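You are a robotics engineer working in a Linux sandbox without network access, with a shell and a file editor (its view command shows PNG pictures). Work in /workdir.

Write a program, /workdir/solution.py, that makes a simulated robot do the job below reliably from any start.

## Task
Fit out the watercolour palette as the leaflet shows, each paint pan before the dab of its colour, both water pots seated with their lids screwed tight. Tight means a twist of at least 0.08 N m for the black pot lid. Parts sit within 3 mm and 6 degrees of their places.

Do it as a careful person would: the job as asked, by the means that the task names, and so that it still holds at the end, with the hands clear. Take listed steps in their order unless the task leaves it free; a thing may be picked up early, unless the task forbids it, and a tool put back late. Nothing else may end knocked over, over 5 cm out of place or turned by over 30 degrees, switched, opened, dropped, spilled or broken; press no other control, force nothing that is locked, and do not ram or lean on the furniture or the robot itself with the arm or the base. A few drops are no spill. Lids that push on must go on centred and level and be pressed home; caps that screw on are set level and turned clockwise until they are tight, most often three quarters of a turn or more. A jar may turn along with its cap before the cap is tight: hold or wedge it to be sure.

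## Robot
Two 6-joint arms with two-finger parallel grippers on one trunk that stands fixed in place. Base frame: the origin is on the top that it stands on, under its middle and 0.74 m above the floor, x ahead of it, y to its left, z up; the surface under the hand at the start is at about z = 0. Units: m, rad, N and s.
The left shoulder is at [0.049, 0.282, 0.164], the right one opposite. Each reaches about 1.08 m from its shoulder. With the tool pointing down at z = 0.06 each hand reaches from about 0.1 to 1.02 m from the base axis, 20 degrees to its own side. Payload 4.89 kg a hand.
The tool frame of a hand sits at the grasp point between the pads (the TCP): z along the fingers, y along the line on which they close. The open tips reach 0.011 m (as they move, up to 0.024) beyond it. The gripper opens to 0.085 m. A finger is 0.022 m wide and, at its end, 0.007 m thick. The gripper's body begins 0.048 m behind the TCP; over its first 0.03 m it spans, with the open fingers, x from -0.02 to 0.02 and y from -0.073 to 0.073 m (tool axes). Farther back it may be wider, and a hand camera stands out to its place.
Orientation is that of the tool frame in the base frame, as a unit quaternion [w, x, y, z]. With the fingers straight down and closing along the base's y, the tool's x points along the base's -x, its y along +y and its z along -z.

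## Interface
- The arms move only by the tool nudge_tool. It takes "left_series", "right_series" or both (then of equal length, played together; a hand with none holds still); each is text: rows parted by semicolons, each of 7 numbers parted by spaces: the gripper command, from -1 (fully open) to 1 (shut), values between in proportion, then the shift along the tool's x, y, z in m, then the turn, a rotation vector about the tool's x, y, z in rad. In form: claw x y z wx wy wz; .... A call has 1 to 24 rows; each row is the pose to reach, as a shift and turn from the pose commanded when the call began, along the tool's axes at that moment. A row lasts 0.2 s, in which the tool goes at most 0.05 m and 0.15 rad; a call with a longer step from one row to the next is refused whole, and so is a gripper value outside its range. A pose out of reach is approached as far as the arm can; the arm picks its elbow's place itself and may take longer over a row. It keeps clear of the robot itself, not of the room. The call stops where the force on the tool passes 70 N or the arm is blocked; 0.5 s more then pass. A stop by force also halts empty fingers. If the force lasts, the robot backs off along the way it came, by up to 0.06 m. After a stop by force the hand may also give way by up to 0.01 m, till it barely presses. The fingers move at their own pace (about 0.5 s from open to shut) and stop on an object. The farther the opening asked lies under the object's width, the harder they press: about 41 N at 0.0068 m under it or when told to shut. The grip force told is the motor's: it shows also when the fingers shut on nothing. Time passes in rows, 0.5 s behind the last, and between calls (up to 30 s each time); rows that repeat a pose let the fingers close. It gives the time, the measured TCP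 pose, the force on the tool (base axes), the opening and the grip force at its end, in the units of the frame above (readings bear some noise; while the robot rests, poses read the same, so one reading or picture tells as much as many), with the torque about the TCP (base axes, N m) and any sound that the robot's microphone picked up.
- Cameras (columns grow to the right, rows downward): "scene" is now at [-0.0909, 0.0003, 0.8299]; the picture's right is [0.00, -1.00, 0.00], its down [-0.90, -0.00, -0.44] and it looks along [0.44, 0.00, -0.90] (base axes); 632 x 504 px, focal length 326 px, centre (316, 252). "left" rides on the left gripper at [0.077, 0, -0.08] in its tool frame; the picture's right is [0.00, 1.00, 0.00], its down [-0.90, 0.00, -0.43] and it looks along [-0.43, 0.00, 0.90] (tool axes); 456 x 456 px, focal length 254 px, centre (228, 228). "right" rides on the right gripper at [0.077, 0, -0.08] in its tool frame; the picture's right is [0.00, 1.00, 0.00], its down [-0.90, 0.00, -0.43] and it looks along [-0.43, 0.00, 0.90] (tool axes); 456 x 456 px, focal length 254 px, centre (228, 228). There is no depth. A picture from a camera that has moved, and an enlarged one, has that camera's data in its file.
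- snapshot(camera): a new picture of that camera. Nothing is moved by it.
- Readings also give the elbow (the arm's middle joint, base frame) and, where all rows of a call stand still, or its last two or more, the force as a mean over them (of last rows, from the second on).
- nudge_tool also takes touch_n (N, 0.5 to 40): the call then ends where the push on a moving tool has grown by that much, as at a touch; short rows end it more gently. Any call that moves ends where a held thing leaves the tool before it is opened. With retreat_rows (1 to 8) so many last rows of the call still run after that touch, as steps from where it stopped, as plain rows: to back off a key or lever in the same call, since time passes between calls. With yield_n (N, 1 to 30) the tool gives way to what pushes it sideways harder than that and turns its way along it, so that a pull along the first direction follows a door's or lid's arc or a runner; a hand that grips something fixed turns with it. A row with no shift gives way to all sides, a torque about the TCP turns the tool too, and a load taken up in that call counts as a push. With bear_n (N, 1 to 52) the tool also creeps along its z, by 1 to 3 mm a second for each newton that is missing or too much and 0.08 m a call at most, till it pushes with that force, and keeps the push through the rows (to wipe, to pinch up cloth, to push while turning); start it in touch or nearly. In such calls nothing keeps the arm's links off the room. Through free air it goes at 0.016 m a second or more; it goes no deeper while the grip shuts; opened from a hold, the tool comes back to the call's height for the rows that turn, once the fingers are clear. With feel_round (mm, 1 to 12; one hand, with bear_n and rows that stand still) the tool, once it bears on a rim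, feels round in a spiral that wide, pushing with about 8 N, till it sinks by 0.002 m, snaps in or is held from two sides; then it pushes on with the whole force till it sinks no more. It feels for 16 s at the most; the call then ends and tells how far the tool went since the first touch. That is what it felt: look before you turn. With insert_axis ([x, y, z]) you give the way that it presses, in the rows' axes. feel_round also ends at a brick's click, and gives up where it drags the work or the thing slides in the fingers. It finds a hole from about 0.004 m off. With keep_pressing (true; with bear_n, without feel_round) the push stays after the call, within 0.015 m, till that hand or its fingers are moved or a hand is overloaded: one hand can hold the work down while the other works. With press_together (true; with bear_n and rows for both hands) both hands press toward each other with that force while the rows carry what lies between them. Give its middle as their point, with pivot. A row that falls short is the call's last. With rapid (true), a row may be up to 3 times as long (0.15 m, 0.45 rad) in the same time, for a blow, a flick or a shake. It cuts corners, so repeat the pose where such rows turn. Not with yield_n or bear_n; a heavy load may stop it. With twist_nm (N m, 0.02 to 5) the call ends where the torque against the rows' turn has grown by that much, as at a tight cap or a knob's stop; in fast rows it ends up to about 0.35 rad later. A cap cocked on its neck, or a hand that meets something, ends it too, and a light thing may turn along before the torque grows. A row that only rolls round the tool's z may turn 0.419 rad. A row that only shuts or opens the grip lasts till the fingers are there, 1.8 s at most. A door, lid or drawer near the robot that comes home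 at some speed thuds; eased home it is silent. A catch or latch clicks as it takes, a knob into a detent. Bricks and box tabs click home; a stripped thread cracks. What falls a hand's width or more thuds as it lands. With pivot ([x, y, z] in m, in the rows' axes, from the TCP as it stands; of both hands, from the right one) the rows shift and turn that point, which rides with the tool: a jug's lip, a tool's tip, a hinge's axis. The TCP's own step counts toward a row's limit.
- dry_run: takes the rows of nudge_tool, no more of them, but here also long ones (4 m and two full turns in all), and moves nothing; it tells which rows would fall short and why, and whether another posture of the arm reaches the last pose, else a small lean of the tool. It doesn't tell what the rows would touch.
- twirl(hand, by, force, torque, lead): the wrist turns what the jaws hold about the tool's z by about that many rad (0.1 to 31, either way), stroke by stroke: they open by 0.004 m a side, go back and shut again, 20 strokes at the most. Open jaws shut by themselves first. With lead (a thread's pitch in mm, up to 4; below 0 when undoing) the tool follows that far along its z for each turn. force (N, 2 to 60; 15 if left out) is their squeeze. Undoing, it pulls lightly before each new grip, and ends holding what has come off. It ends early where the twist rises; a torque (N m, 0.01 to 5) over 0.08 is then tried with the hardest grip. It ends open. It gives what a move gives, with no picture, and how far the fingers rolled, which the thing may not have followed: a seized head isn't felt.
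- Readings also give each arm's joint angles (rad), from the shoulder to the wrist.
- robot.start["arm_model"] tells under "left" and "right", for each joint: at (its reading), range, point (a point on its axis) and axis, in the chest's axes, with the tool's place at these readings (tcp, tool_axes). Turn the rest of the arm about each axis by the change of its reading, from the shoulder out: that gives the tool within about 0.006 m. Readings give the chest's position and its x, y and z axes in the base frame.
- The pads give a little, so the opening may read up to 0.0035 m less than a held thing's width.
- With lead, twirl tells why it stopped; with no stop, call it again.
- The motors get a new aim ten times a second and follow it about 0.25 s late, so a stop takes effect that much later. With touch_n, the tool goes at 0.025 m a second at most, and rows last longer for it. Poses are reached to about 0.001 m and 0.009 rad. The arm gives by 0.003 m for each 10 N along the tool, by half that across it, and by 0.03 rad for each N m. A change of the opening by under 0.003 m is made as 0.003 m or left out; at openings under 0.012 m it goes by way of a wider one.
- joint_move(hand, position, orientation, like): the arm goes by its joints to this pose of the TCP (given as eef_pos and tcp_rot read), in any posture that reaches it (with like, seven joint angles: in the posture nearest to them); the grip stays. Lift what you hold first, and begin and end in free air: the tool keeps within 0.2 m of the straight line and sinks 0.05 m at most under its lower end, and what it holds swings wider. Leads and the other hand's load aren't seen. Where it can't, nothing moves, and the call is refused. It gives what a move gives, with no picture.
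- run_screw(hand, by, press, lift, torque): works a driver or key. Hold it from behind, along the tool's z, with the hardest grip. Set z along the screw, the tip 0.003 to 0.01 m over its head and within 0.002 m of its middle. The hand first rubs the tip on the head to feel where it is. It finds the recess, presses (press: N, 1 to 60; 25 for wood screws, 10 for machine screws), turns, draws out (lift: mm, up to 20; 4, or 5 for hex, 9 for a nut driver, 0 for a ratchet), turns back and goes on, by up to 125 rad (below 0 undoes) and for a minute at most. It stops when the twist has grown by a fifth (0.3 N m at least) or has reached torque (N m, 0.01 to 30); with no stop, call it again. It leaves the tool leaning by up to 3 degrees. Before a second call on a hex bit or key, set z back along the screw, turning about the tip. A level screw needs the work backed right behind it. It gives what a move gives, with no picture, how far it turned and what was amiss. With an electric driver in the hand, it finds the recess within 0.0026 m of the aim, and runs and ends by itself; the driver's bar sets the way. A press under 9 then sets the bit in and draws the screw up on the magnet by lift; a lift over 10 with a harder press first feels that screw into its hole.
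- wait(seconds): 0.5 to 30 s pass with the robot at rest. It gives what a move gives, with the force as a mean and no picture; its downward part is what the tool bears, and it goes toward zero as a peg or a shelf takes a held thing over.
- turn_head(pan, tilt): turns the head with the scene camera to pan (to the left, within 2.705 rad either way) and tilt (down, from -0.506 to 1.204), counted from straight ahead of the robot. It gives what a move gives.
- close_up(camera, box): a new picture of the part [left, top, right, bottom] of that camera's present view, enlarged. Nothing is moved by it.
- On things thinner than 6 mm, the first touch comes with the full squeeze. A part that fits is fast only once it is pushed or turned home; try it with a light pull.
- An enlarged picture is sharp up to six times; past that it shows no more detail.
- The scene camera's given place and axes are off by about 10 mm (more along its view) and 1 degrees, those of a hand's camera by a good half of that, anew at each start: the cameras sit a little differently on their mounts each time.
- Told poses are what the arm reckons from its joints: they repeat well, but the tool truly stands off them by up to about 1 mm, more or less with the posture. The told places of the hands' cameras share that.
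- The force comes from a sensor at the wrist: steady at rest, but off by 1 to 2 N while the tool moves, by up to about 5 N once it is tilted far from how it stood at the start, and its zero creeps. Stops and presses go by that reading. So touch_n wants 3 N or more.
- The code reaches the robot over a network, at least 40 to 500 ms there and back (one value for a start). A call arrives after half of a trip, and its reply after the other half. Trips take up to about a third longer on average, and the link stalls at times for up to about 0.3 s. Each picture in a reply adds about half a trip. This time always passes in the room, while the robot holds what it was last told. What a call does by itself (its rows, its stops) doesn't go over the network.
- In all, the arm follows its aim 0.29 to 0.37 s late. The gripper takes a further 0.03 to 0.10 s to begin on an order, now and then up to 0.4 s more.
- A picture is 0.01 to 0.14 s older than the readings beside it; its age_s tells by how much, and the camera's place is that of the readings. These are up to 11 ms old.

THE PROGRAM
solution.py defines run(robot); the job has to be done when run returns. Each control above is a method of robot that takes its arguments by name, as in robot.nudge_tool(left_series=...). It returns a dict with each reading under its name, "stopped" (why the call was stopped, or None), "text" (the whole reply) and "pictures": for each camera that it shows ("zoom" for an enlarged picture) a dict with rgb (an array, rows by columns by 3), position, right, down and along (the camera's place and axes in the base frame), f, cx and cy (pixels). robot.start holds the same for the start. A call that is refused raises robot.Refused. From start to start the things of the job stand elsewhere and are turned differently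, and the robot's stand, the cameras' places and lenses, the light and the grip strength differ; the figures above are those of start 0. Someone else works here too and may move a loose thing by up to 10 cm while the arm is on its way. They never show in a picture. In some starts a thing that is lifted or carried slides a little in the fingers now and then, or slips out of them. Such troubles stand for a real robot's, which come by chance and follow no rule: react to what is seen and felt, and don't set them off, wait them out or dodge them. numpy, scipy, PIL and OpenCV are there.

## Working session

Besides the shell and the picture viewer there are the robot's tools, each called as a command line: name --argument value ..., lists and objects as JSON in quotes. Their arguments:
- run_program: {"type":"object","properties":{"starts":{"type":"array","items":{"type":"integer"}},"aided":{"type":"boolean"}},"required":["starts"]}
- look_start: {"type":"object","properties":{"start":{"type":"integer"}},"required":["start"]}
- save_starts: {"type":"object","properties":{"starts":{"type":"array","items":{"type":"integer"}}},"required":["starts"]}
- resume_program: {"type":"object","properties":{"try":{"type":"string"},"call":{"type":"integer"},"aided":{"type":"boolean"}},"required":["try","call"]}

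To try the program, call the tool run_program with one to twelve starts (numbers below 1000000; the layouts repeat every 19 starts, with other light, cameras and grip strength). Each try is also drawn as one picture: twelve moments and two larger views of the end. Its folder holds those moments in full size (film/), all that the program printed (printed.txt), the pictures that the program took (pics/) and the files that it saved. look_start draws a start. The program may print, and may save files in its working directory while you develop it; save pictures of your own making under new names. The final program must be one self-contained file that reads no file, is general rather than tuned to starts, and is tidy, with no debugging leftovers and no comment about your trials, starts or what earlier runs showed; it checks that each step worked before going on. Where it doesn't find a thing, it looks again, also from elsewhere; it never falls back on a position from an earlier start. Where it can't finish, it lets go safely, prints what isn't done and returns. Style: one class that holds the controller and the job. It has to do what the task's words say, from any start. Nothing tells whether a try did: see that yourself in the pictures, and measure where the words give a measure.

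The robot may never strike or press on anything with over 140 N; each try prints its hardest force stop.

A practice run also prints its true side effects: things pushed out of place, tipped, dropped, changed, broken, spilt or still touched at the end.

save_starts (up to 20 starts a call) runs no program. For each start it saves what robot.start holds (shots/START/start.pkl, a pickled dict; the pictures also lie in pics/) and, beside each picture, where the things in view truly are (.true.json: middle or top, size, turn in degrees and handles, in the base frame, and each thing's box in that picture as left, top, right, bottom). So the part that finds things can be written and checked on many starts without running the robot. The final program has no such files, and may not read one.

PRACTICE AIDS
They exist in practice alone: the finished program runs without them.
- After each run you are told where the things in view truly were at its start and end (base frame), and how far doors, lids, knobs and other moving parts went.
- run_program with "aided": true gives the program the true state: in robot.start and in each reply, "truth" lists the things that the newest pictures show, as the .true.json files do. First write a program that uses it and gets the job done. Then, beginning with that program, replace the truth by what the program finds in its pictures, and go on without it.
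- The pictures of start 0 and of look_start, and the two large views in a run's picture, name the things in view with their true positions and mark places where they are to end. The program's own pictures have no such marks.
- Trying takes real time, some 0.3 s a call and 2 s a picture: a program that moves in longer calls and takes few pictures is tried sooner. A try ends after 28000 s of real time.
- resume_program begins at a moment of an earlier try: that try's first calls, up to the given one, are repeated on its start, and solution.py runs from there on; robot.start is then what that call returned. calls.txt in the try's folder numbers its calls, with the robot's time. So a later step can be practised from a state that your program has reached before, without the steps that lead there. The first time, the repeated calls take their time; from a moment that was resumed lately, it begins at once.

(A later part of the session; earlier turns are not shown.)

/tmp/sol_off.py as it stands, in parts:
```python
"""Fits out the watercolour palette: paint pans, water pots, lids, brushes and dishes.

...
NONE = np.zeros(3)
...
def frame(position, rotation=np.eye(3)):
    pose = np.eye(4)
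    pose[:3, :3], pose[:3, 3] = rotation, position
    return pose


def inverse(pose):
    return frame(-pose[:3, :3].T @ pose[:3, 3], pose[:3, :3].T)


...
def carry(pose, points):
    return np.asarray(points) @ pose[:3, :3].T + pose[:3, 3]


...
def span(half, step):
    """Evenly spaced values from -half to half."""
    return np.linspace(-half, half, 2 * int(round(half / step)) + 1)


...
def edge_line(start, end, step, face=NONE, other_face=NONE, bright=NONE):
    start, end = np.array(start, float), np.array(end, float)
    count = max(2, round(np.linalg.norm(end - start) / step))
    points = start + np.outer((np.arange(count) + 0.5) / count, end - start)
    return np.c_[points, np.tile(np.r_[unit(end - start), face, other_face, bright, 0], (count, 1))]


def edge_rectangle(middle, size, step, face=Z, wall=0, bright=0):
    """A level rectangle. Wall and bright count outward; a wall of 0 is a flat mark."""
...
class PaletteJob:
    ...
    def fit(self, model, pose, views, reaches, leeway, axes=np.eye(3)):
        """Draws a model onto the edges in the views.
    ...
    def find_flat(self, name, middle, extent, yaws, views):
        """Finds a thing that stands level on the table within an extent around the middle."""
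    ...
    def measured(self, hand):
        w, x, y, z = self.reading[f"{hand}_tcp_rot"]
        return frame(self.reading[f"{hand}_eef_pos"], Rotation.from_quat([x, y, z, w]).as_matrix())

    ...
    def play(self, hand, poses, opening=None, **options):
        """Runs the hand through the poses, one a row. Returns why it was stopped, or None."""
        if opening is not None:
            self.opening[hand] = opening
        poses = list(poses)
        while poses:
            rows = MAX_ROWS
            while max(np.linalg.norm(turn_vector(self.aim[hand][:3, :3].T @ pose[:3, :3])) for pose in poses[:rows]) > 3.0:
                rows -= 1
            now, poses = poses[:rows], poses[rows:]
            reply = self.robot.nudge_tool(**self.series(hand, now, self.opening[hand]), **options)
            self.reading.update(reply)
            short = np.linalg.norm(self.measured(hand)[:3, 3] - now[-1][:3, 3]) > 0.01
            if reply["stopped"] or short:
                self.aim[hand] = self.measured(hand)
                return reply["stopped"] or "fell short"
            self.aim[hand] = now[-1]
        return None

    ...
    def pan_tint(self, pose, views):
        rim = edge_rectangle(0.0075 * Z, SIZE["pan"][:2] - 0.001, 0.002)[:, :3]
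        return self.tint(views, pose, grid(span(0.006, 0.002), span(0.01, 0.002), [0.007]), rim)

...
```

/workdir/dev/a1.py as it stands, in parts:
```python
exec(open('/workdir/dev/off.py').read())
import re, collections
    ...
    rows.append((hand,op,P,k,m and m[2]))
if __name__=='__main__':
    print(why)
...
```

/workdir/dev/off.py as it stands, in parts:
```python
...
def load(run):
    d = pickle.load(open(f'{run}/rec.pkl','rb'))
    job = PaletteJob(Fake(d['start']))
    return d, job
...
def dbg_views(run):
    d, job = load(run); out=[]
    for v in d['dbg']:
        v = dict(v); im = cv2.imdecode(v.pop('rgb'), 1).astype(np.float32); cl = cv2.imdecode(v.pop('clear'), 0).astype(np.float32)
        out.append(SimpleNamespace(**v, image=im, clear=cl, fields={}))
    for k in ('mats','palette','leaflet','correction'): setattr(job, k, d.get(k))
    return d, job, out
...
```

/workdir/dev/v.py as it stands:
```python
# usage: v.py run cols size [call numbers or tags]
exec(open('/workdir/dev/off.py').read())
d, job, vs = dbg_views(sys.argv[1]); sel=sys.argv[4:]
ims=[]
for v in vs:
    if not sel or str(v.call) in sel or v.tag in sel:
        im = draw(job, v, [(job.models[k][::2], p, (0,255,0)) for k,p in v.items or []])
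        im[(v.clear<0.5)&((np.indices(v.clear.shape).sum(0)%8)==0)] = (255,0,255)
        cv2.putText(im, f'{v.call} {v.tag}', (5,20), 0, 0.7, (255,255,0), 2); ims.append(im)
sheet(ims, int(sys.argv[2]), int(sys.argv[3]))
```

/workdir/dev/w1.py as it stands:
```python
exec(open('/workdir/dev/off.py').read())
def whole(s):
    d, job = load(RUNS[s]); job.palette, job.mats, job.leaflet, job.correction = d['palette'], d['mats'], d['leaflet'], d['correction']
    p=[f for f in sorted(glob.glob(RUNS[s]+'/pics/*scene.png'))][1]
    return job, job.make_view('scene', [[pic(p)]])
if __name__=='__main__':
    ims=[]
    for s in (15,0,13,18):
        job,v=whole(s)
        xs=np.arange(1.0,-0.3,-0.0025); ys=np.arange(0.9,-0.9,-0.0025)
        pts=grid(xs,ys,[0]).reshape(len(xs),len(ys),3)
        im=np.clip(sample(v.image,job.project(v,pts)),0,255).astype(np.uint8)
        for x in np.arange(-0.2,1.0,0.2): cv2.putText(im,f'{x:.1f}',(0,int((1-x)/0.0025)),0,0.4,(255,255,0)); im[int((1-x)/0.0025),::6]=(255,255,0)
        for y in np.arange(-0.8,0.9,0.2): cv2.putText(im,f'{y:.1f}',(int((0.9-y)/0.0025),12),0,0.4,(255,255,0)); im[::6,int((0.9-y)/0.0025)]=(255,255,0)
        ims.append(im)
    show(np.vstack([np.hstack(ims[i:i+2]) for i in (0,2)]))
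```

```bash
cd /workdir; cat > dev/h1.py <<'E'
exec(open('/workdir/dev/off.py').read())
np.set_printoptions(precision=1)
KEY={'pan':'pan','pot':'water pot','dish':'dish','brush':'brush','lid':'lid'}
def true_near(r,kind,pos):
    c=[t for t in r.get('truth',[]) if KEY[kind] in t['name'] and np.linalg.norm(np.subtract(t['centre'],pos))<0.03]
    return min(c,key=lambda t:np.linalg.norm(np.subtract(t['centre'],pos))) if c else None
if __name__=='__main__':
  for run in sys.argv[1:]:
    d,job,vs=dbg_views('runs/'+run); print('==',run); prev=None
    for v in vs:
        if v.tag not in('held','again'): continue
        kind,pose=v.items[0]; t=true_near(d['log'][v.call-1][2],kind,pose[:3,3])
        if t is None: continue
        tp=np.array(t['centre'])
        if v.tag=='again': prev=(tp,pose,v.call); continue
        # tool pose when fingers closed
        g=[r for n,kw,r in d['log'][prev[2]:v.call] if n=='nudge_tool' and 'touch_n' in kw]
        if not g: continue
        r=g[0]; h=v.camera; w,x,y,z=r[h+'_tcp_rot']; T=frame(r[h+'_eef_pos'],Rotation.from_quat([x,y,z,w]).as_matrix())
        at_grasp=carry(inverse(T),prev[0]); now=carry(inverse(v.tool),tp); est=carry(inverse(v.tool),pose[:3,3])
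        print(v.call,kind,'again err',(prev[1][:3,3]-prev[0])@T[:3,:3]*1000,'slide',(now-at_grasp)*1000,'held err',(est-now)*1000)
E
python dev/h1.py 014_start1 014_start13 014_start5
```

```text
== 014_start1
96 pan again err [-0.9  0.1  0.5] slide [-0.4  0.6  0.4] held err [-0.7 -0.5  1.4]
114 pan again err [ 0.  -0.2  1. ] slide [-0.2 -1.4  1.9] held err [-1.   1.4  0.4]
132 pan again err [ 0.4 -0.6  1.2] slide [ 0.9 -1.3 -0.2] held err [-1.3  0.9  1.6]
186 pan again err [0.4 0.2 1. ] slide [ 0.5 -0.6  0.3] held err [-1.8  0.6  2.1]
241 pan again err [-0.2 -0.   0.7] slide [-0.1 -0.8  0.1] held err [-1.   0.5  1.9]
259 pan again err [-1.3 -0.3  1.3] slide [ 0.4 -0.9  3.4] held err [-2.3  0.1  3.3]
278 pan again err [ 0.1 -0.2  0.9] slide [ 0.6 -0.3  0.4] held err [-1.4  0.3  1.2]
298 pan again err [0.2 0.4 1. ] slide [0.7 0.2 0.1] held err [-1.9  0.3  2. ]
317 pan again err [-0.   0.   0.9] slide [ 0.6 -0.9  0.2] held err [-1.4  0.7  1.3]
336 pan again err [-0.7  0.3  0.7] slide [ 0.5 -0.5  0.1] held err [ 0.5  0.9 -1.7]
347 pan again err [-0.7  0.3  0.7] slide [-0.3  0.2  0.4] held err [ 1.2  0.2 -1.7]
367 pan again err [-0.4  0.1  1.1] slide [ 0.1 -0.8  0.3] held err [-1.1 -0.   1.5]
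387 pan again err [-0.   0.5  0.9] slide [ 0.7 -0.7  0.4] held err [-2.3  0.4  1.9]
406 pan again err [ 0.3 -0.   0.7] slide [ 0.4 -0.1  0.1] held err [-2.   0.   2.5]
429 pan again err [-1.1  0.1  1.8] slide [ 0.5 -0.2  3.2] held err [-2.1  0.2  2.6]
449 pan again err [-0.5  0.2  0.8] slide [ 0.3 -0.   0.5] held err [-0.9 -0.1  0.9]
468 pan again err [-0.3 -0.1  0.8] slide [ 0.1 -0.6  0.1] held err [-1.8 -0.2  1.4]
489 pot again err [-0.1 -0.4  0.4] slide [0.7 0.1 0.4] held err [-1.  -0.2  0.2]
508 pot again err [-0.2  0.   0.5] slide [-0.5  0.7  0.6] held err [-0.6  0.4  0.2]
695 dish again err [ 0.3  0.  -0.4] slide [0.7 0.9 0.3] held err [ 0.1 -0.  -1.1]
== 014_start13
95 pan again err [ 1.  -0.3  0.9] slide [0.7 0.8 1.1] held err [-0.2 -1.1  0.6]
106 pan again err [ 1.  -0.3  0.9] slide [0.8 1.6 1.1] held err [-0.1 -2.   0.4]
117 pan again err [ 1.  -0.3  0.9] slide [1.3 1.4 0.5] held err [-1.6 -1.6  2.4]
136 pan again err [ 0.7 -1.7  1.1] slide [1.5 0.4 1.8] held err [-1.6 -2.   2.1]
158 pan again err [-0.1  1.6  1.1] slide [-0.1  3.2  0.8] held err [-0.5 -1.8  1.7]
179 pan again err [ 1.4 -0.8  1.1] slide [1.7 1.7 0. ] held err [-0.9 -2.1  2. ]
199 pan again err [ 0.9 -0.9  1. ] slide [1.6 1.1 1. ] held err [-1.3 -1.6  1.3]
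219 pan again err [ 0.6 -1.   1.1] slide [1.1 1.2 1.7] held err [-0.3 -1.8  1.3]
448 pan again err [1.7 0.  1.3] slide [ 0.4  0.7 -0.4] held err [ 0.  -0.7  2.4]
470 pan again err [-0.3  1.4  1.5] slide [ 2.  -0.1  0.5] held err [-1.9  1.2  1.8]
490 pan again err [ 0.8 -1.4  1. ] slide [2.7 0.4 0.6] held err [-0.7 -1.5  0.7]
500 pan again err [ 0.8 -1.4  1. ] slide [2.5 0.3 0.4] held err [-0.4 -1.4  0.7]
520 pan again err [ 1.3 -0.8  1.1] slide [1.3 1.4 0.2] held err [ 0.  -1.6  1. ]
569 pan again err [ 1.6 -1.2  0.7] slide [ 1.5 -0.1  0.9] held err [-0.6 -1.8  1.4]
590 pan again err [0.4 0.8 0.6] slide [0.7 2.1 1. ] held err [-1.1 -1.5  1.1]
612 pot again err [-0.3  0.5  0.3] slide [-1.   1.  -0.4] held err [ 0.2 -0.4  1.3]
631 pot again err [-0.7 -0.3  0.3] slide [-1.3 -0.4 -0.6] held err [ 0.6 -0.5  1.3]
882 dish again err [ 0.3 -0.3 -0.1] slide [-0.4  0.8 -0. ] held err [ 1.3 -0.8 -0.7]
== 014_start5
98 pan again err [0.7 0.3 0.9] slide [-0.2  0.5  0.1] held err [-0.9 -0.3  1.6]
116 pan again err [-0.8  0.2  1. ] slide [ 0.1 -0.5  0.6] held err [-2.2  0.9  2.3]
137 pan again err [-1.  -0.1  0.9] slide [ 0.3 -0.4  0.6] held err [-2.   0.7  1.7]
147 pan again err [-1.  -0.1  0.9] slide [-0.5 -0.6 -0. ] held err [-1.5  1.   2.5]
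169 pan again err [ 0.  -0.8  1. ] slide [-0.1 -1.8  0.3] held err [-0.7  0.9  1.2]
189 pan again err [-0.9 -0.1  1. ] slide [-0.4 -0.1  0.7] held err [-1.9  0.2  2.1]
209 pan again err [-0.2  0.7  0.9] slide [-0.1  0.4  0.8] held err [-1.8  0.5  2. ]
230 pan again err [-0.7 -0.2  0.2] slide [-1.1  0.7  0.4] held err [-0.7 -0.9  1.5]
250 pan again err [-0.6 -1.   1.2] slide [-0.9 -1.5  0.7] held err [-0.8  0.4  1.1]
261 pan again err [-0.6 -1.   1.2] slide [-0.2 -1.6  0.3] held err [-1.9  0.5  2.1]
281 pan again err [-0.7 -0.2  0.7] slide [-0.8 -0.9 -0.1] held err [-1.   0.9  2.3]
292 pan again err [-0.7 -0.2  0.7] slide [-0.4 -1.2  0.4] held err [-1.7  1.2  2.1]
313 pan again err [-0.5  0.6  0.8] slide [-0.3 -0.2  1.1] held err [-1.8  0.3  1.5]
334 pan again err [-0.9  0.1  0.9] slide [-0.2  0.1  0.1] held err [-1.9  0.2  2.4]
355 pan again err [ 0.2 -0.7  1.2] slide [-0.  -1.3  0.4] held err [-1.3  1.   1.4]
375 pan again err [-0.4 -0.6  1.1] slide [-0.2 -0.8  1.1] held err [-1.   1.1  1.1]
395 pan again err [-0.2 -0.8  0.8] slide [ 0.5 -1.7  0.5] held err [-2.   0.4  1.8]
417 pot again err [-0.1  0.4  0.3] slide [ 0.4  0.4 -0.6] held err [-0.3 -0.1  1. ]
437 pot again err [0.4 0.5 0.3] slide [-0.5  0.6 -0.1] held err [0.5 0.1 0.7]
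725 dish again err [0.6 0.4 0.4] slide [ 0.1 -0.   0.5] held err [ 1.2  0.9 -0.8]
```

```bash
cd /workdir; cat > dev/h2.py <<'E'
exec(open('/workdir/dev/off.py').read())
np.set_printoptions(precision=2)
for run in sys.argv[1:]:
    d,job,vs=dbg_views('runs/'+run); print('==',run)
    for s,n in zip(d['slots'][:12],'yellow orange red pink purple blue teal green beige brown grey black'.split()):
        if n in('yellow','orange','brown','black','grey','beige'): print(n,s.tint,s.part and s.part.tint)
E
python dev/h2.py 014_start1 014_start5; sed -n 5,22p runs/014_start1/printed.txt | cut -c1-160;  cat dev/s9.py
```

```text
== 014_start1
yellow [0.95 0.85 0.15] [1.83 0.96 0.25]
orange [0.95 0.52 0.22] [1.03 0.89 0.3 ]
beige [0.91 0.8  0.61] [0.98 0.83 0.62]
brown [0.41 0.28 0.23] [0.51 0.31 0.21]
grey [0.61 0.63 0.68] [0.63 0.64 0.67]
black [0.25 0.25 0.26] [0.27 0.26 0.26]
== 014_start5
yellow [0.92 0.79 0.14] [0.94 0.8  0.08]
orange [0.98 0.54 0.24] [1.05 0.58 0.19]
beige [0.87 0.76 0.57] [0.95 0.82 0.6 ]
brown [0.31 0.19 0.12] [0.27 0.27 0.27]
grey [0.56 0.59 0.64] [0.61 0.63 0.65]
black [0.28 0.26 0.27] [0.52 0.36 0.3 ]
  115 #85 STOCK [0.35 0.29 0.01] r0.22 views 3 cpu 6 gone [] new 12 ['pan@[406 143  11] tilt 89 ag 0.89 ev 0.18', 'pan@[427 434  12] tilt 35 ag 0.96 ev 0.41'] m
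  115 #85 PLAN paint pan 1 try 1 pan@[406 143  11] tilt 89 left cost 1.94 w 0.032 lean 1/0 STAGE [0.35 0.2  0.02] tilt 90 cpu 2.8
  133 #89   again ag 0.95 d[ 0.12 -0.33 -0.14] r[-0.1  0.   0. ]
  146 #96   held ag [0.84 0.84 0.83 0.85] d[-0.2  -0.31  1.99] r[ 0.1  0.7 -0. ]
  153 #99   press d[-0.16 -0.27 -0.97] r[-0.2 -0.  -0.1] F [-0.2  0.3  1.3] calls 3
  158 #103   again ag 0.91 d[-1.09 -0.38 -0.14] r[ 0.  -0.5 -0.2]
  158 #103 PLAN paint pan 1 try 2 pan@[352 204  19] tilt 89 left cost 1.34 w 0.032 lean 39/33 STAGE [0.35 0.2  0.02] tilt 17
  164 #107   again ag 0.99 d[-0.33  0.33 -0.11] r[-0.  -0.  -0.1]
  176 #114   held ag [0.87 0.9  0.54 0.51] d[-0.84  0.49  0.7 ] r[-0.  -1.   0.1]
  183 #117   press d[ 0.24 -0.1  -0.28] r[-0.1  0.  -0. ] F [-0.3 -0.1  1.9] calls 3
  188 #121   again ag 0.83 d[-1.54 -2.23 -0.55] r[-0.1  0.3 -0. ]
  188 #121 PLAN paint pan 1 try 3 pan@[351 203  16] tilt 0 left cost 0.92 w 0.032 lean 0/0 
  193 #125   again ag 0.95 d[-0.31 -0.33 -0.13] r[ 0.1 -0.1 -0.1]
  207 #132   held ag [0.78 0.62 0.63 0.6 ] d[-0.9  -0.23  0.36] r[ 0.1 -0.3  0.1]
  207 #133   palette ag 0.73 n 231 d[-0.33 -0.88  0.  ] r[0.  0.  0.1]
  214 #136   press d[-0.6   0.32 -1.  ] r[-0.1 -0.2  0. ] F [-0.3 -0.3  1.1] calls 3
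  219 #140   again ag 0.99 d[-0.34  0.57 -0.2 ] r[ 0.3 -0.   0.1]
  219 #140 PLAN paint pan 2 try 1 pan@[490 411  16] tilt 0 left cost 0.92 w 0.032 lean 0/0 
import pickle, numpy as np
from types import SimpleNamespace
from scipy.optimize import linear_sum_assignment
T,D = pickle.load(open('/tmp/TD.pkl','rb'))
names=list(D); D={n:np.exp(D[n]) for n in D}; T={n:np.exp(T[n]) for n in T}
for n in names: print(f'{n:7s}', np.mean(T[n],0).round(2), np.std(T[n],0).round(2), len(T[n]), '| dab', np.mean(D[n],0).round(2), np.std(D[n],0).round(2))
for mode,f in dict(lin=lambda x:x, sqrt=np.sqrt, log=lambda x:np.log(x+0.15), chroma=lambda x:np.c_[np.sqrt(x)/np.sqrt(x).mean(1,keepdims=True)*0.7, np.sqrt(x).mean(1)], clip=lambda x:np.sqrt(x/np.maximum(x.max(1,keepdims=True),1))).items():
  bad=0; margins=[]; nn=0; own=[]
  for s in range(19):
    g=[p for p in pickle.load(open(f'/tmp/found{s}.pkl','rb'))['found']['left'] if p.tint is not None and p.name!='?' and p.pose[2,2]>0.7]
    idx=[names.index(p.name.split()[0]) for p in g]
    t=f(np.array([p.tint for p in g])); d=f(np.array([D[names[i]][s] for i in idx]))
    C=((t[:,None]-d[None])**2).sum(2)
    r,c=linear_sum_assignment(C); bad+=(r!=c).sum(); nn+=(C.argmin(1)!=np.arange(len(g))).sum(); own+=list(np.sqrt(np.diag(C)))
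    M=C+C.T-np.diag(C)[:,None]-np.diag(C)[None]+np.eye(len(g))*9
    i,j=np.unravel_index(M.argmin(),M.shape); margins.append((round(float(M.min()),3),names[idx[i]],names[idx[j]]))
  print(mode,bad,nn,sorted(margins)[:4], np.percentile(own,[50,90,100]).round(2))
```

```bash
cd /workdir; grep -A7 "PLAN paint pan 7" runs/014_start3/printed.txt | cut -c1-140 | head -24; grep -A8 "PLAN mixing" runs/014_start3/printed.txt | cut -c1-140 | head -36; sed -n 184,204p runs/014_start13/printed.txt | cut -c1-150
```

```text
  300 #251 PLAN paint pan 7 try 1 pan@[517 306  11] tilt 27 left cost 1.26 w 0.032 lean 17/10 
  306 #256   again ag 0.97 d[ 0.17 -0.36 -0.47] r[ 0.2  1.  -0. ]
  316 #263   held ag [0.64 0.71 0.77 0.61] d[-2.69 -0.78  4.03] r[ 0.2  3.3 -0.2]
  316 #264   palette ag 0.85 n 284 d[ 0.3  -0.59  0.  ] r[0.  0.  0.1]
  316 #264 PLAN paint pan 7 try 2 pan@[517 305  11] tilt 28 left cost 0.06 w 0.032 lean 15/13 
  319 #268   held ag [0.77 0.74 0.69 0.67] d[-0.07 -0.18  0.08] r[ 0.2 -0.2 -0.1]
  319 #269   palette ag 0.83 n 277 d[0.04 0.21 0.  ] r[0. 0. 0.]
  326 #273   press d[ 0.02 -0.16  1.93] r[0.1 0.2 0.1] F [-0.2 -0.3  1.5] calls 4
  330 #277   again ag 0.69 d[-0.78 -0.38  0.21] r[ 0.   0.1 -0.5]
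  330 #277 PLAN paint pan 8 try 1 pan@[195 340  14] tilt 23 left cost 2.37 w 0.021 lean 24/40 STAGE [0.36 0.37 0.02] tilt 0
  335 #281   again ag 0.99 d[ 0.39  0.07 -0.38] r[-0.2 -0.3 -0. ]
  346 #288   held ag [0.98 0.79 0.78 0.87] d[-0.7  -0.9   1.12] r[-0.1  1.   0. ]
--
  970 #742 PLAN paint pan 7 try 4 pan@[484  11  25] tilt 16 left cost 1.16 w 0.032 lean 16/0 
  980 #748   again ag 0.97 d[ 0.56 -0.63 -0.46] r[0.  0.  0.2]
  988 #755   held ag [0.77 0.63 0.66 0.78] d[-0.77 -0.66  0.76] r[-0.2  0.2  0.2]
  988 #756   palette ag 0.90 n 219 d[ 0.77 -1.21  0.  ] r[0.  0.  0.2]
  994 #759   press d[ 0.73 -0.38 -0.69] r[-0.1 -0.2  0. ] F [0.8 1.  0.8] calls 3
  998 #763   again ag 0.99 d[-0.33 -0.13 -0.36] r[0.  0.5 0. ]
 1010 #785   palette ag 0.96 n 1165 d[-0.   0.4  0. ] r[ 0.  0. -0.]
 1010 #785 STOCK [0.36 0.02 0.01] r0.18 views 3 cpu 1 gone [] new 0 [] missing {}
  808 #610 PLAN mixing dish 1 try 1 dish@[ 487 -420   15] tilt 17 right cost 0.69 w 0.05 lean 17/0 
  814 #614   again ag 0.80 d[ 0.72 -0.39  0.31] r[-0.   0.2  0. ]
  825 #621   held ag [0.59 0.59 0.59 0.59] d[ 0.47  0.31 -0.78] r[-0.2  0.2 -0. ]
  825 #622   palette ag 0.93 n 144 d[-0.03  0.03  0.  ] r[0. 0. 0.]
  832 #626   press FAILED d[-0.51 -0.28  2.28] r[0.3 0.2 0.4] F [-0.7 -1.   1.6] calls 4
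  833 #627 PLAN mixing dish 1 try 2 dish@[ 488 -420   16] tilt 17 right cost 0.00 w 0.05 lean 17/0 STAGE [ 0.51 -0.49  0.01] tilt 0
  839 #631   held ag [0.6  0.6  0.61 0.46] d[-0.02  0.09  0.05] r[-0.3 -0.9  0. ]
  846 #635   press d[-0.26  0.33  1.04] r[ 0.1  0.2 -0.1] F [-0.4 -0.1  1.3] calls 4
  850 #639   again ag 0.82 d[-0.1   0.3   0.22] r[0.3 0.2 0. ]
  850 #639 PLAN mixing dish 1 try 3 dish@[ 356 -458   16] tilt 18 right cost 0.70 w 0.05 lean 18/0 
  854 #643   again ag 0.84 d[ 0.41 -0.28  0.28] r[0.4 0.  0. ]
  866 #650   held ag [0.62 0.61 0.61 0.62] d[ 0.19  0.34 -0.46] r[-0.3  0.3 -0. ]
  866 #651   palette ag 0.92 n 147 d[-0.07 -0.07  0.  ] r[0. 0. 0.]
  872 #655   press d[-0.32 -0.08  2.07] r[0.  0.3 0. ] F [-0.5 -0.5  1.7] calls 4
  877 #660   again ag 0.89 d[0.01 0.51 1.31] r[ 2.3 -2.   0. ]
  877 #660 PLAN mixing dish 2 try 1 dish@[ 507 -491    9] tilt 0 right cost 0.65 w 0.05 lean 0/0 
  883 #664   again ag 0.81 d[0.06 0.14 0.18] r[ 0.1 -0.  -0. ]
  895 #671   held ag [0.56 0.56 0.42 0.57] d[ 0.49  0.32 -0.51] r[0.1 0.3 0. ]
  895 #672   palette ag 0.95 n 57 d[0. 0. 0.] r[0. 0. 0.]
  901 #676   press FAILED d[-0.19 -0.14  2.41] r[ 0.1 -0.3  0.1] F [-0.8 -1.4  0.8] calls 4
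  903 #677 PLAN mixing dish 2 try 2 dish@[ 507 -491    9] tilt 0 right cost 0.00 w 0.05 lean 0/0 
  906 #681   held ag [0.55 0.56 0.55 0.47] d[-0.    0.02 -0.07] r[ 0.1 -2.6 -0. ]
  906 #682   palette ag 0.92 n 62 d[0. 0. 0.] r[0. 0. 0.]
  912 #686   press FAILED d[-0.22  0.19  2.42] r[-0.4 -0.2 -0. ] F [-0.4  0.  -0.3] calls 4
  914 #687 PLAN mixing dish 2 try 3 dish@[ 507 -491    9] tilt 0 right cost 0.00 w 0.05 lean 3/2 STAGE [ 0.51 -0.49  0.01] tilt 0
  919 #691   held ag [0.59 0.59 0.58 0.59] d[-0.23 -0.02  0.33] r[-0.2 -3.1 -0. ]
  926 #695   press d[-0.09  0.14  0.75] r[-0.   0.2  0.1] F [-0.7 -0.1  0.3] calls 4
  930 #699   again ag 0.78 d[-0.12 -0.19  0.18] r[0.3 0.2 0. ]
  930 #699 PLAN mixing dish 2 try 4 dish@[ 507 -491    9] tilt 0 right cost 0.65 w 0.05 lean 0/0 
  933 #703   again ag 0.82 d[0.26 0.11 0.05] r[ 0.1  0.1 -0. ]
  945 #710   held ag [0.55 0.55 0.55 0.55] d[ 0.74  0.34 -1.19] r[-0.1  0.2 -0. ]
  945 #711   palette ag 0.93 n 59 d[0. 0. 0.] r[0. 0. 0.]
  953 #716   press d[-0.49 -0.13  2.19] r[ 0.1 -0.1  0.1] F [-0.1 -1.7  1.3] calls 5
  957 #720   again ag 0.92 d[0.16 0.86 1.35] r[ 2.3 -1.5 -0. ]
  970 #742   palette ag 0.95 n 1253 d[-0.28  0.07  0.  ] r[ 0.  0. -0.]
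  970 #742 confirm pan@[484  11  25] tilt 16 paint pan 7 ag 0.97 n 309 d[-1.11 -0.15  2.13] r[ 0.  15.6 -0.1]
  737 #684   STOP stopped in row 17 (right hand): the torque grew by the amount asked; the commanded pose is now the measured one
  744 #690   tighten True zero 0.02 [-0.02, 0.03, 0.09, 0.09, 0.13, 0.12, 0.16]
  746 #692   screw [(67.9, [-1.2, 2.9, 1.8], 0.02), (66.5, [-0.2, -0.4, 4.6], 0.04), (65.3, [-2.7, 1.7, 4.8], 0.07), (64.6, [-0.4, 0.9, 0.0], -0.02)]
  746 #692 PLAN lid of water pot 2 try 1 lid@[ 209 -227   16] tilt 176 right cost 1.94 w 0.037 lean 46/40 STAGE [ 0.35 -0.25  0.03] tilt 90
  750 #696   again ag 0.99 d[-0.49 -0.17 -0.02] r[ 0. -0.  0.]
  761 #703   held ag [0.91 0.9  0.96 0.95] d[ 0.89 -0.1   0.07] r[-0.  17.3 -0. ]
  761 #703 PLAN lid of water pot 2 try 2 lid@[ 208 -227   16] tilt 176 NONE
  782 #729   palette ag 0.97 n 374 d[-0.23  0.37  0.  ] r[0.  0.  0.1]
  782 #729 STOCK [ 0.37 -0.26  0.01] r0.13 views 3 cpu 2 gone [] new 1 ['lid@[ 365 -259   27] tilt 90 ag 0.93 ev 0.35'] missing {}
  782 #729 PLAN lid of water pot 2 try 3 lid@[ 365 -259   27] tilt 90 right cost 1.43 w 0.037 lean 60/30 STAGE [ 0.36 -0.26  0.02] tilt 0
  791 #733   again ag 0.90 d[ 1.01 -0.37 -0.01] r[ 0.   0.1 -1.1]
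  804 #741   held ag [0.76 0.76 0.82 0.7 ] d[-2.15  0.07  3.45] r[ 0.2 -2.4 -0.1]
  810 #744   press d[ 0.12  0.75 -1.47] r[ 0.1  0.2 -0.2] F [ 0.  -0.4  0.6] calls 3
  814 #748   again ag 0.89 d[-3.03  2.81 -0.05] r[-0.5 -0.2 -0. ]
  814 #748 PLAN lid of water pot 2 try 4 lid@[ 357 -258   16] tilt 1 right cost 0.52 w 0.037 lean 1/0 
  818 #752   again ag 0.89 d[ 0.28 -0.47 -0.06] r[-0.4  0.2 -0. ]
  827 #759   held ag [0.79 0.79 0.76 0.8 ] d[-0.05 -0.05  0.05] r[ 0.  -2.2  0. ]
  827 #760   palette ag 0.75 n 162 d[ 0.12 -0.08  0.  ] r[ 0.   0.  -0.1]
  832 #763   press d[ 0.57  0.56 -0.05] r[-0.3 -0.  -0.3] F [0.3 0.1 1.6] calls 3
  836 #767   again ag 0.93 d[-0.14  0.23 -0.17] r[-0.6 -0.1  0. ]
  897 #792   STOP stopped in row 18 (right hand): the torque grew by the amount asked; the commanded pose is now the measured one
```

```bash
cd /workdir; python dev/v.py runs/014_start3 3 520 646 650 651 660 710 720
```

```text
(no output)
```

View /tmp/v.png

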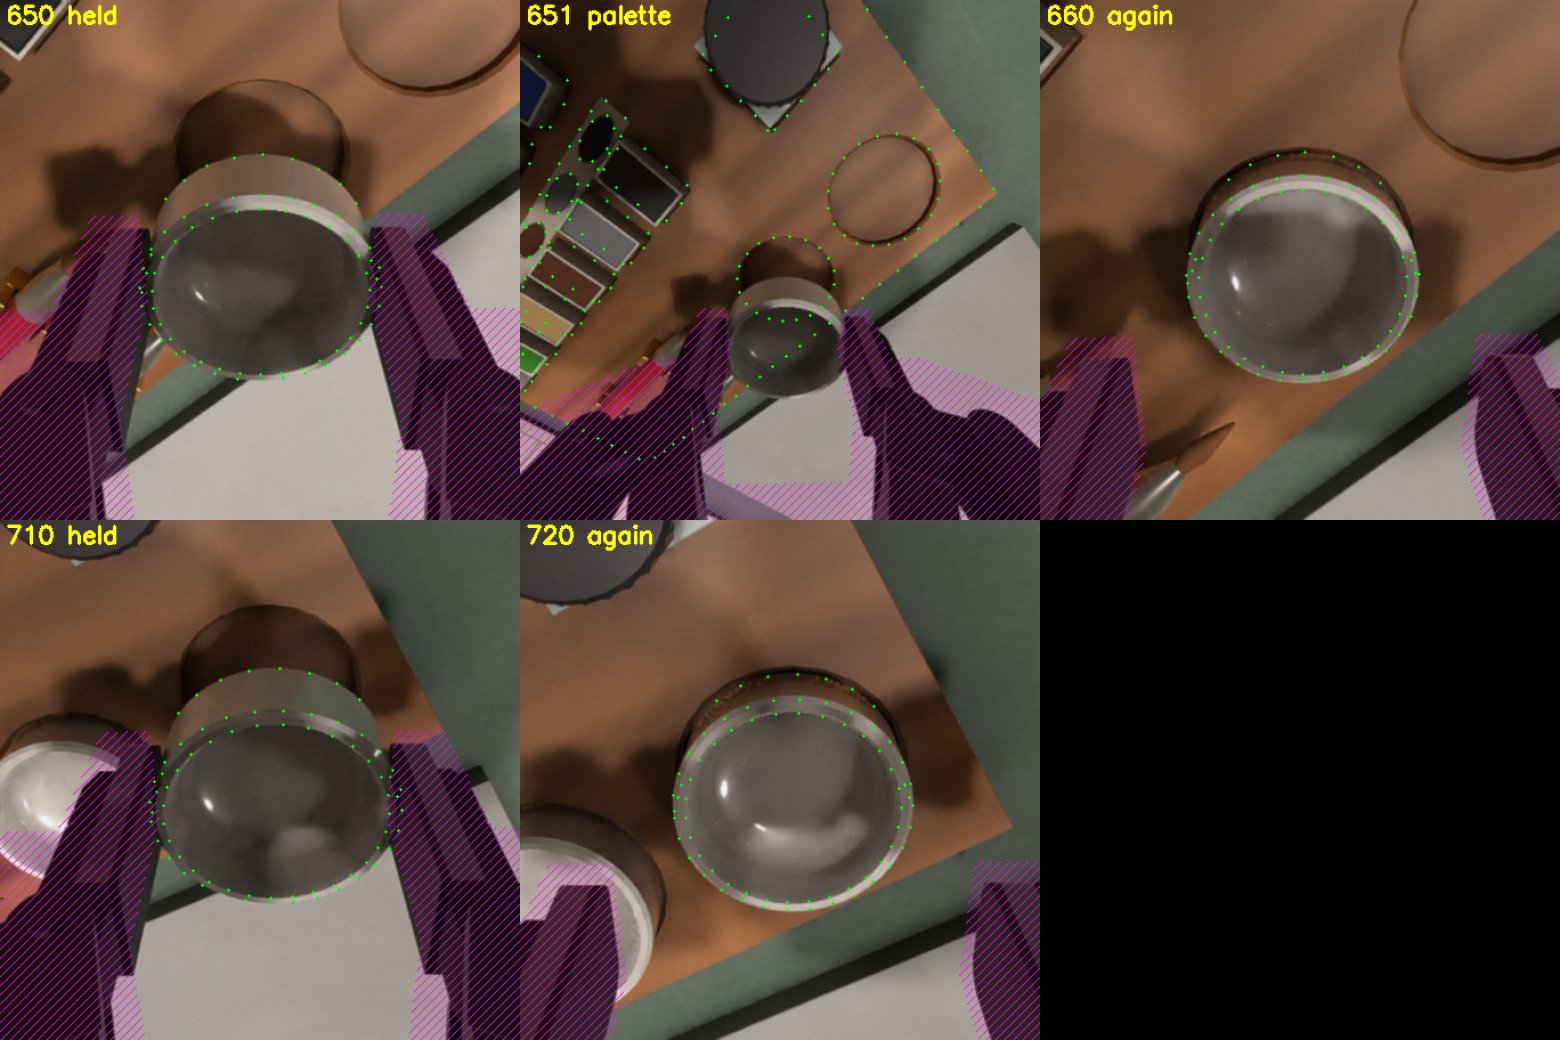

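```bash
cd /workdir; cat > dev/h3.py <<'E'
exec(open('/workdir/dev/off.py').read())
np.set_printoptions(precision=1)
for run in sys.argv[1:]:
    d,job=load('runs/'+run); last={}
    for n,kw,r in d['log'][-60:]:
        if isinstance(r,dict):
            for t in r.get('truth',[]):
                key=t['name'] if 'pan' in t['name'] or 'palette' in t['name'] else (t['name'],round(t['centre'][0]/0.03),round(t['centre'][1]/0.03)); last[key]=t
    p=last['studio palette']; print('==',run,{k:v for k,v in p.items() if k not in('box',)}, d['palette'][:3,3]*1000, np.degrees(np.arctan2(d['palette'][1,0],d['palette'][0,0])))
    P=frame(np.r_[p['centre'][:2],0],d['palette'][:3,:3])
    for k,t in last.items():
        if 'dish' in t['name'] or 'pot' in t['name'] or 'brush' in t['name']: print(t['name'],carry(inverse(P),np.array(t['centre']))*1000,{a:b for a,b in t.items() if a not in('name','centre','box')})
E
python dev/h3.py 014_start3 014_start5 014_start0 014_start13| cut -c1-230
```

```text
== 014_start3 {'name': 'studio palette', 'centre': [0.358, 0.022, 0.018], 'size': [0.296, 0.22, 0.036], 'yaw': -179.0, 'tilt': 0, 'foot_top_z': [0.0, 0.036]} [358.1  21.6  20. ] -179.34832513048366
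square water pot [112.8  73.7  30. ] {'size': [0.036, 0.036, 0.038], 'yaw': -91.0, 'tilt': 0, 'foot_top_z': [0.011, 0.049]}
white mixing dish [110.2 -73.3  26. ] {'size': [0.05, 0.05, 0.018], 'yaw': -3.0, 'tilt': 5, 'foot_top_z': [0.014, 0.038]}
square water pot [112.    3.7  30. ] {'size': [0.036, 0.036, 0.038], 'yaw': 180.0, 'tilt': 0, 'foot_top_z': [0.011, 0.049]}
== 014_start5 {'name': 'studio palette', 'centre': [0.29, -0.021, 0.018], 'size': [0.296, 0.22, 0.036], 'yaw': -86.0, 'tilt': 0, 'foot_top_z': [0.0, 0.036]} [288.8 -21.2  20. ] -86.15083671691582
square water pot [112.5   3.5  30. ] {'size': [0.036, 0.036, 0.038], 'yaw': 93.0, 'tilt': 0, 'foot_top_z': [0.011, 0.049]}
white mixing dish [428.8 146.5  17. ] {'size': [0.05, 0.05, 0.018], 'yaw': -45.0, 'tilt': 20, 'foot_top_z': [-0.004, 0.037]}
square water pot [112.2  73.6  30. ] {'size': [0.036, 0.036, 0.038], 'yaw': -87.0, 'tilt': 0, 'foot_top_z': [0.011, 0.049]}
white mixing dish [424.9 147.8  61. ] {'size': [0.05, 0.05, 0.018], 'yaw': -45.0, 'tilt': 20, 'foot_top_z': [0.041, 0.081]}
white mixing dish [109.3 -73.5  61. ] {'size': [0.05, 0.05, 0.018], 'yaw': 27.0, 'tilt': 0, 'foot_top_z': [0.052, 0.07]}
white mixing dish [109.4 -71.5  26. ] {'size': [0.05, 0.05, 0.018], 'yaw': 26.0, 'tilt': 5, 'foot_top_z': [0.014, 0.038]}
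white mixing dish [108.4 -71.4  37. ] {'size': [0.05, 0.05, 0.018], 'yaw': 27.0, 'tilt': 0, 'foot_top_z': [0.028, 0.046]}
== 014_start0 {'name': 'studio palette', 'centre': [0.296, -0.021, 0.018], 'size': [0.296, 0.22, 0.036], 'yaw': -174.0, 'tilt': 0, 'foot_top_z': [0.0, 0.036]} [296.7 -22.1  20. ] -174.46866416271834
square water pot [111.7  74.6  30. ] {'size': [0.036, 0.036, 0.038], 'yaw': -86.0, 'tilt': 0, 'foot_top_z': [0.011, 0.049]}
white mixing dish [-151.7  445.7   63. ] {'size': [0.05, 0.05, 0.018], 'yaw': -117.0, 'tilt': 0, 'foot_top_z': [0.054, 0.073]}
square water pot [111.9   4.2  30. ] {'size': [0.036, 0.036, 0.038], 'yaw': -176.0, 'tilt': 0, 'foot_top_z': [0.011, 0.049]}
white mixing dish [109.6 -71.9  24. ] {'size': [0.05, 0.05, 0.018], 'yaw': -24.0, 'tilt': 0, 'foot_top_z': [0.015, 0.033]}
== 014_start13 {'name': 'studio palette', 'centre': [0.378, -0.02, 0.018], 'size': [0.296, 0.22, 0.036], 'yaw': 87.0, 'tilt': 0, 'foot_top_z': [0.0, 0.036]} [378.3 -20.   20. ] 87.3704258159626
square water pot [111.7  74.2  30. ] {'size': [0.036, 0.036, 0.038], 'yaw': 176.0, 'tilt': 0, 'foot_top_z': [0.011, 0.049]}
white mixing dish [-437.6  -85.2   62. ] {'size': [0.05, 0.05, 0.018], 'yaw': -77.0, 'tilt': 1, 'foot_top_z': [0.053, 0.072]}
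square water pot [111.9   4.1  30. ] {'size': [0.036, 0.036, 0.038], 'yaw': -94.0, 'tilt': 0, 'foot_top_z': [0.011, 0.049]}
white mixing dish [ 44.4 -72.   24. ] {'size': [0.05, 0.05, 0.018], 'yaw': 7.0, 'tilt': 0, 'foot_top_z': [0.015, 0.033]}
```

```bash
cd /workdir; cat > dev/w2.py <<'E'
__name__='x'; exec(open('/workdir/dev/w1.py').read())
np.set_printoptions(precision=3)
for s in range(19):
    job,v=whole(s); t=time.time()
    job.models['table']=edge_rectangle(NONE,(0.85,1.235),0.02)
    pose,score=job.find_flat('table',np.array([0.33,0.03,0]),(0.1,0.15),span(0.1,0.02),[v])
    out=[]
    for a,b,k in (((0.425,-.6,0),(0.425,.6,0),0),((-.425,-.6175,0),(.425,-.6175,0),1),((-0.425,-.6,0),(-0.425,.6,0),0),((-.425,.6175,0),(.425,.6175,0),1)):
        m=edge_line(a,b,0.01,Z,Z); lee=[1e-5]*6; lee[k]=1
        q=job.fit(m,pose,[v],(0.012,0.008,0.005,0.003),lee); out.append((q-pose)[k,3])
    v.pose=v.told; raw,sc2=job.find_flat('table',np.array([0.33,0.03,0]),(0.1,0.15),span(0.1,0.02),[v])
    print(s,pose[:2,3],round(np.degrees(np.arctan2(pose[1,0],pose[0,0])),1),round(score,2),'far',round(pose[0,3]+.425,3),'right',round(pose[1,3]-.6175,3),np.array(out),'raw',(raw-pose)[:2,3],round(sc2,2),round(time.time()-t,1))
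E
python dev/w2.py
```

```text
0 [ 0.348 -0.011] -0.0 0.6 far 0.773 right -0.629 [ 0.011 -0.004  0.     0.   ] raw [-0.02  -0.013] 0.62 0.7
1 [ 0.349 -0.015] -0.1 0.59 far 0.774 right -0.633 [ 0.008 -0.002 -0.     0.001] raw [0.008 0.004] 0.63 0.7
2 [ 0.349 -0.015] -0.1 0.58 far 0.774 right -0.633 [ 0.01  -0.002 -0.     0.001] raw [ 0.009 -0.009] 0.57 0.7
3 [ 0.35  -0.014] 0.2 0.57 far 0.775 right -0.632 [ 0.01  -0.002 -0.     0.001] raw [0.012 0.014] 0.48 1.1
4 [ 0.348 -0.017] -0.0 0.66 far 0.773 right -0.634 [ 0.006 -0.003 -0.     0.001] raw [0.015 0.022] 0.49 0.8
5 [ 0.349 -0.016] -0.1 0.66 far 0.774 right -0.634 [ 0.006 -0.004 -0.     0.   ] raw [0.019 0.031] 0.53 0.8
6 [0.35  0.034] 0.0 0.56 far 0.775 right -0.584 [ 0.007 -0.001 -0.     0.001] raw [-0.015  0.007] 0.62 0.9
7 [ 0.349 -0.015] 0.1 0.62 far 0.774 right -0.632 [ 0.003 -0.003 -0.     0.001] raw [0.011 0.009] 0.66 0.8
8 [0.351 0.001] 0.1 0.63 far 0.776 right -0.617 [ 0.006 -0.001 -0.     0.003] raw [-0.003 -0.039] 0.52 0.7
9 [ 0.35  -0.011] 0.0 0.63 far 0.775 right -0.629 [ 0.011 -0.003  0.     0.001] raw [-0.006  0.021] 0.54 0.7
10 [0.349 0.082] -0.1 0.67 far 0.774 right -0.536 [ 0.008 -0.001 -0.     0.003] raw [ 0.01  -0.004] 0.56 0.7
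11 [ 0.35  -0.015] -0.0 0.57 far 0.775 right -0.633 [ 0.005 -0.003 -0.     0.   ] raw [-0.009  0.018] 0.52 0.7
12 [ 0.349 -0.017] -0.1 0.63 far 0.774 right -0.634 [ 0.005 -0.003 -0.     0.   ] raw [0.013 0.025] 0.51 0.7
13 [ 0.347 -0.014] -0.0 0.64 far 0.772 right -0.632 [ 0.01  -0.003 -0.     0.001] raw [-0.002  0.017] 0.56 0.7
14 [ 0.35  -0.011] 0.1 0.65 far 0.775 right -0.628 [ 0.011 -0.003  0.     0.001] raw [-0.006  0.023] 0.63 0.7
15 [0.299 0.084] 0.0 0.61 far 0.724 right -0.534 [-0.004 -0.     0.     0.005] raw [-0.004  0.023] 0.57 0.7
16 [0.35  0.078] 0.4 0.54 far 0.775 right -0.539 [ 0.005 -0.004 -0.     0.003] raw [-0.008 -0.026] 0.52 0.7
17 [ 0.35  -0.017] -0.0 0.65 far 0.775 right -0.634 [ 0.007 -0.002 -0.     0.001] raw [-0.018 -0.034] 0.57 0.7
18 [0.353 0.098] -0.0 0.62 far 0.778 right -0.52 [-0.002 -0.001  0.    -0.   ] raw [-0.    -0.031] 0.57 1.0
```

```bash
cd /workdir; cat > dev/s10.py <<'E'
exec(open('/workdir/dev/off.py').read())
T,D = pickle.load(open('/tmp/TD.pkl','rb'))
names=list(D); D={n:np.exp(D[n]) for n in D}
sets=[]
for s in range(19):
    g=[p for p in pickle.load(open(f'/tmp/found{s}.pkl','rb'))['found']['left'] if p.tint is not None and p.name!='?' and p.pose[2,2]>0.7]
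    idx=[names.index(p.name.split()[0]) for p in g]
    sets.append((f's{s}',idx,np.array([p.tint for p in g]),np.array([D[names[i]][s] for i in idx])))
# close-up tints of run 014
for s in (0,1,3,5,13,15):
    d,job,vs=dbg_views(f'runs/014_start{s}'); got={}
    for v in vs:
        if v.tag=='again' and v.items[0][0]=='pan' and v.items[0][1][2,2]>0.7:
            pose=v.items[0][1]; c=[t for t in d['log'][v.call-1][2].get('truth',[]) if 'pan' in t['name'] and np.linalg.norm(t['centre']-pose[:3,3])<0.01]
            t=job.pan_tint(pose,[v])
            if c and t is not None: got.setdefault(names.index(c[0]['name'].split()[0]),[]).append(t)
    idx=sorted(got); order='yellow orange red pink purple blue teal green beige brown grey black'.split()
    dab=np.array([d['slots'][order.index(names[i])].tint for i in idx])
    for k in (0,-1): sets.append((f'c{s}_{k}',idx,np.array([got[i][k] for i in idx]),dab))
    for i in idx:
        for t in got[i]:
            if t.max()>1.25 or t.min()>0.75: print(s,names[i],t)
for pw in (1,0.7,0.5):
 for w in (0,0.5,0.7,0.8):
  f=lambda x:(x/np.maximum(x.max(1,keepdims=True),1))**pw
  bad=0; margins=[]; nn=0
  for tag,idx,t,d in sets:
    e=f(t)[:,None]-f(d)[None]; C=((e-w*e.mean(2,keepdims=True))**2).sum(2)
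    r,c=linear_sum_assignment(C); bad+=(r!=c).sum(); nn+=(C.argmin(1)!=np.arange(len(t))).sum()
    M=C+C.T-np.diag(C)[:,None]-np.diag(C)[None]+np.eye(len(t))*9
    i,j=np.unravel_index(M.argmin(),M.shape); margins.append((round(float(M.min()),3),tag,names[idx[i]],names[idx[j]]))
  print(pw,w,bad,nn,sorted(margins)[:4])
E
python dev/s10.py
```

```text
0 grey [0.8551 0.9055 0.9963]
1 orange [1.8294 0.9553 0.2443]
1 0 2 16 [(-0.088, 'c0_0', 'beige', 'grey'), (0.008, 'c5_-1', 'brown', 'black'), (0.057, 'c3_0', 'brown', 'black'), (0.059, 'c5_0', 'brown', 'black')]
1 0.5 0 1 [(0.04, 'c5_-1', 'brown', 'black'), (0.054, 'c5_0', 'brown', 'black'), (0.055, 'c1_-1', 'brown', 'black'), (0.056, 'c1_0', 'black', 'brown')]
1 0.7 0 0 [(0.04, 'c13_0', 'grey', 'black'), (0.044, 'c1_0', 'brown', 'black'), (0.047, 'c5_-1', 'brown', 'black'), (0.049, 'c13_-1', 'grey', 'black')]
1 0.8 0 0 [(0.019, 'c13_0', 'grey', 'black'), (0.024, 'c13_-1', 'grey', 'black'), (0.027, 'c5_0', 'grey', 'black'), (0.027, 's15', 'black', 'grey')]
0.7 0 2 19 [(-0.049, 'c0_0', 'beige', 'grey'), (0.006, 'c5_-1', 'brown', 'black'), (0.042, 'c3_0', 'grey', 'beige'), (0.046, 'c1_0', 'red', 'brown')]
0.7 0.5 0 2 [(0.044, 'c5_-1', 'brown', 'black'), (0.052, 'c1_0', 'brown', 'black'), (0.055, 'c1_-1', 'brown', 'black'), (0.055, 's16', 'brown', 'black')]
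0.7 0.7 0 0 [(0.035, 'c13_0', 'grey', 'black'), (0.037, 'c1_0', 'beige', 'brown'), (0.044, 'c13_-1', 'grey', 'black'), (0.046, 'c5_0', 'grey', 'black')]
0.7 0.8 0 0 [(0.016, 'c13_0', 'grey', 'black'), (0.021, 'c13_-1', 'grey', 'black'), (0.021, 'c5_0', 'grey', 'black'), (0.021, 's7', 'grey', 'black')]
0.5 0 2 22 [(-0.028, 'c0_0', 'beige', 'grey'), (0.004, 'c5_-1', 'brown', 'black'), (0.024, 'c3_0', 'beige', 'grey'), (0.031, 'c1_0', 'red', 'brown')]
0.5 0.5 0 3 [(0.031, 's11', 'yellow', 'orange'), (0.039, 'c5_-1', 'brown', 'black'), (0.04, 'c1_0', 'yellow', 'orange'), (0.041, 's16', 'orange', 'yellow')]
0.5 0.7 0 1 [(0.024, 'c1_0', 'beige', 'brown'), (0.027, 'c13_0', 'grey', 'black'), (0.028, 's11', 'yellow', 'orange'), (0.03, 's7', 'brown', 'beige')]
0.5 0.8 0 1 [(0.012, 'c13_0', 'grey', 'black'), (0.014, 'c1_0', 'brown', 'beige'), (0.015, 'c5_0', 'grey', 'black'), (0.015, 's7', 'beige', 'brown')]
```

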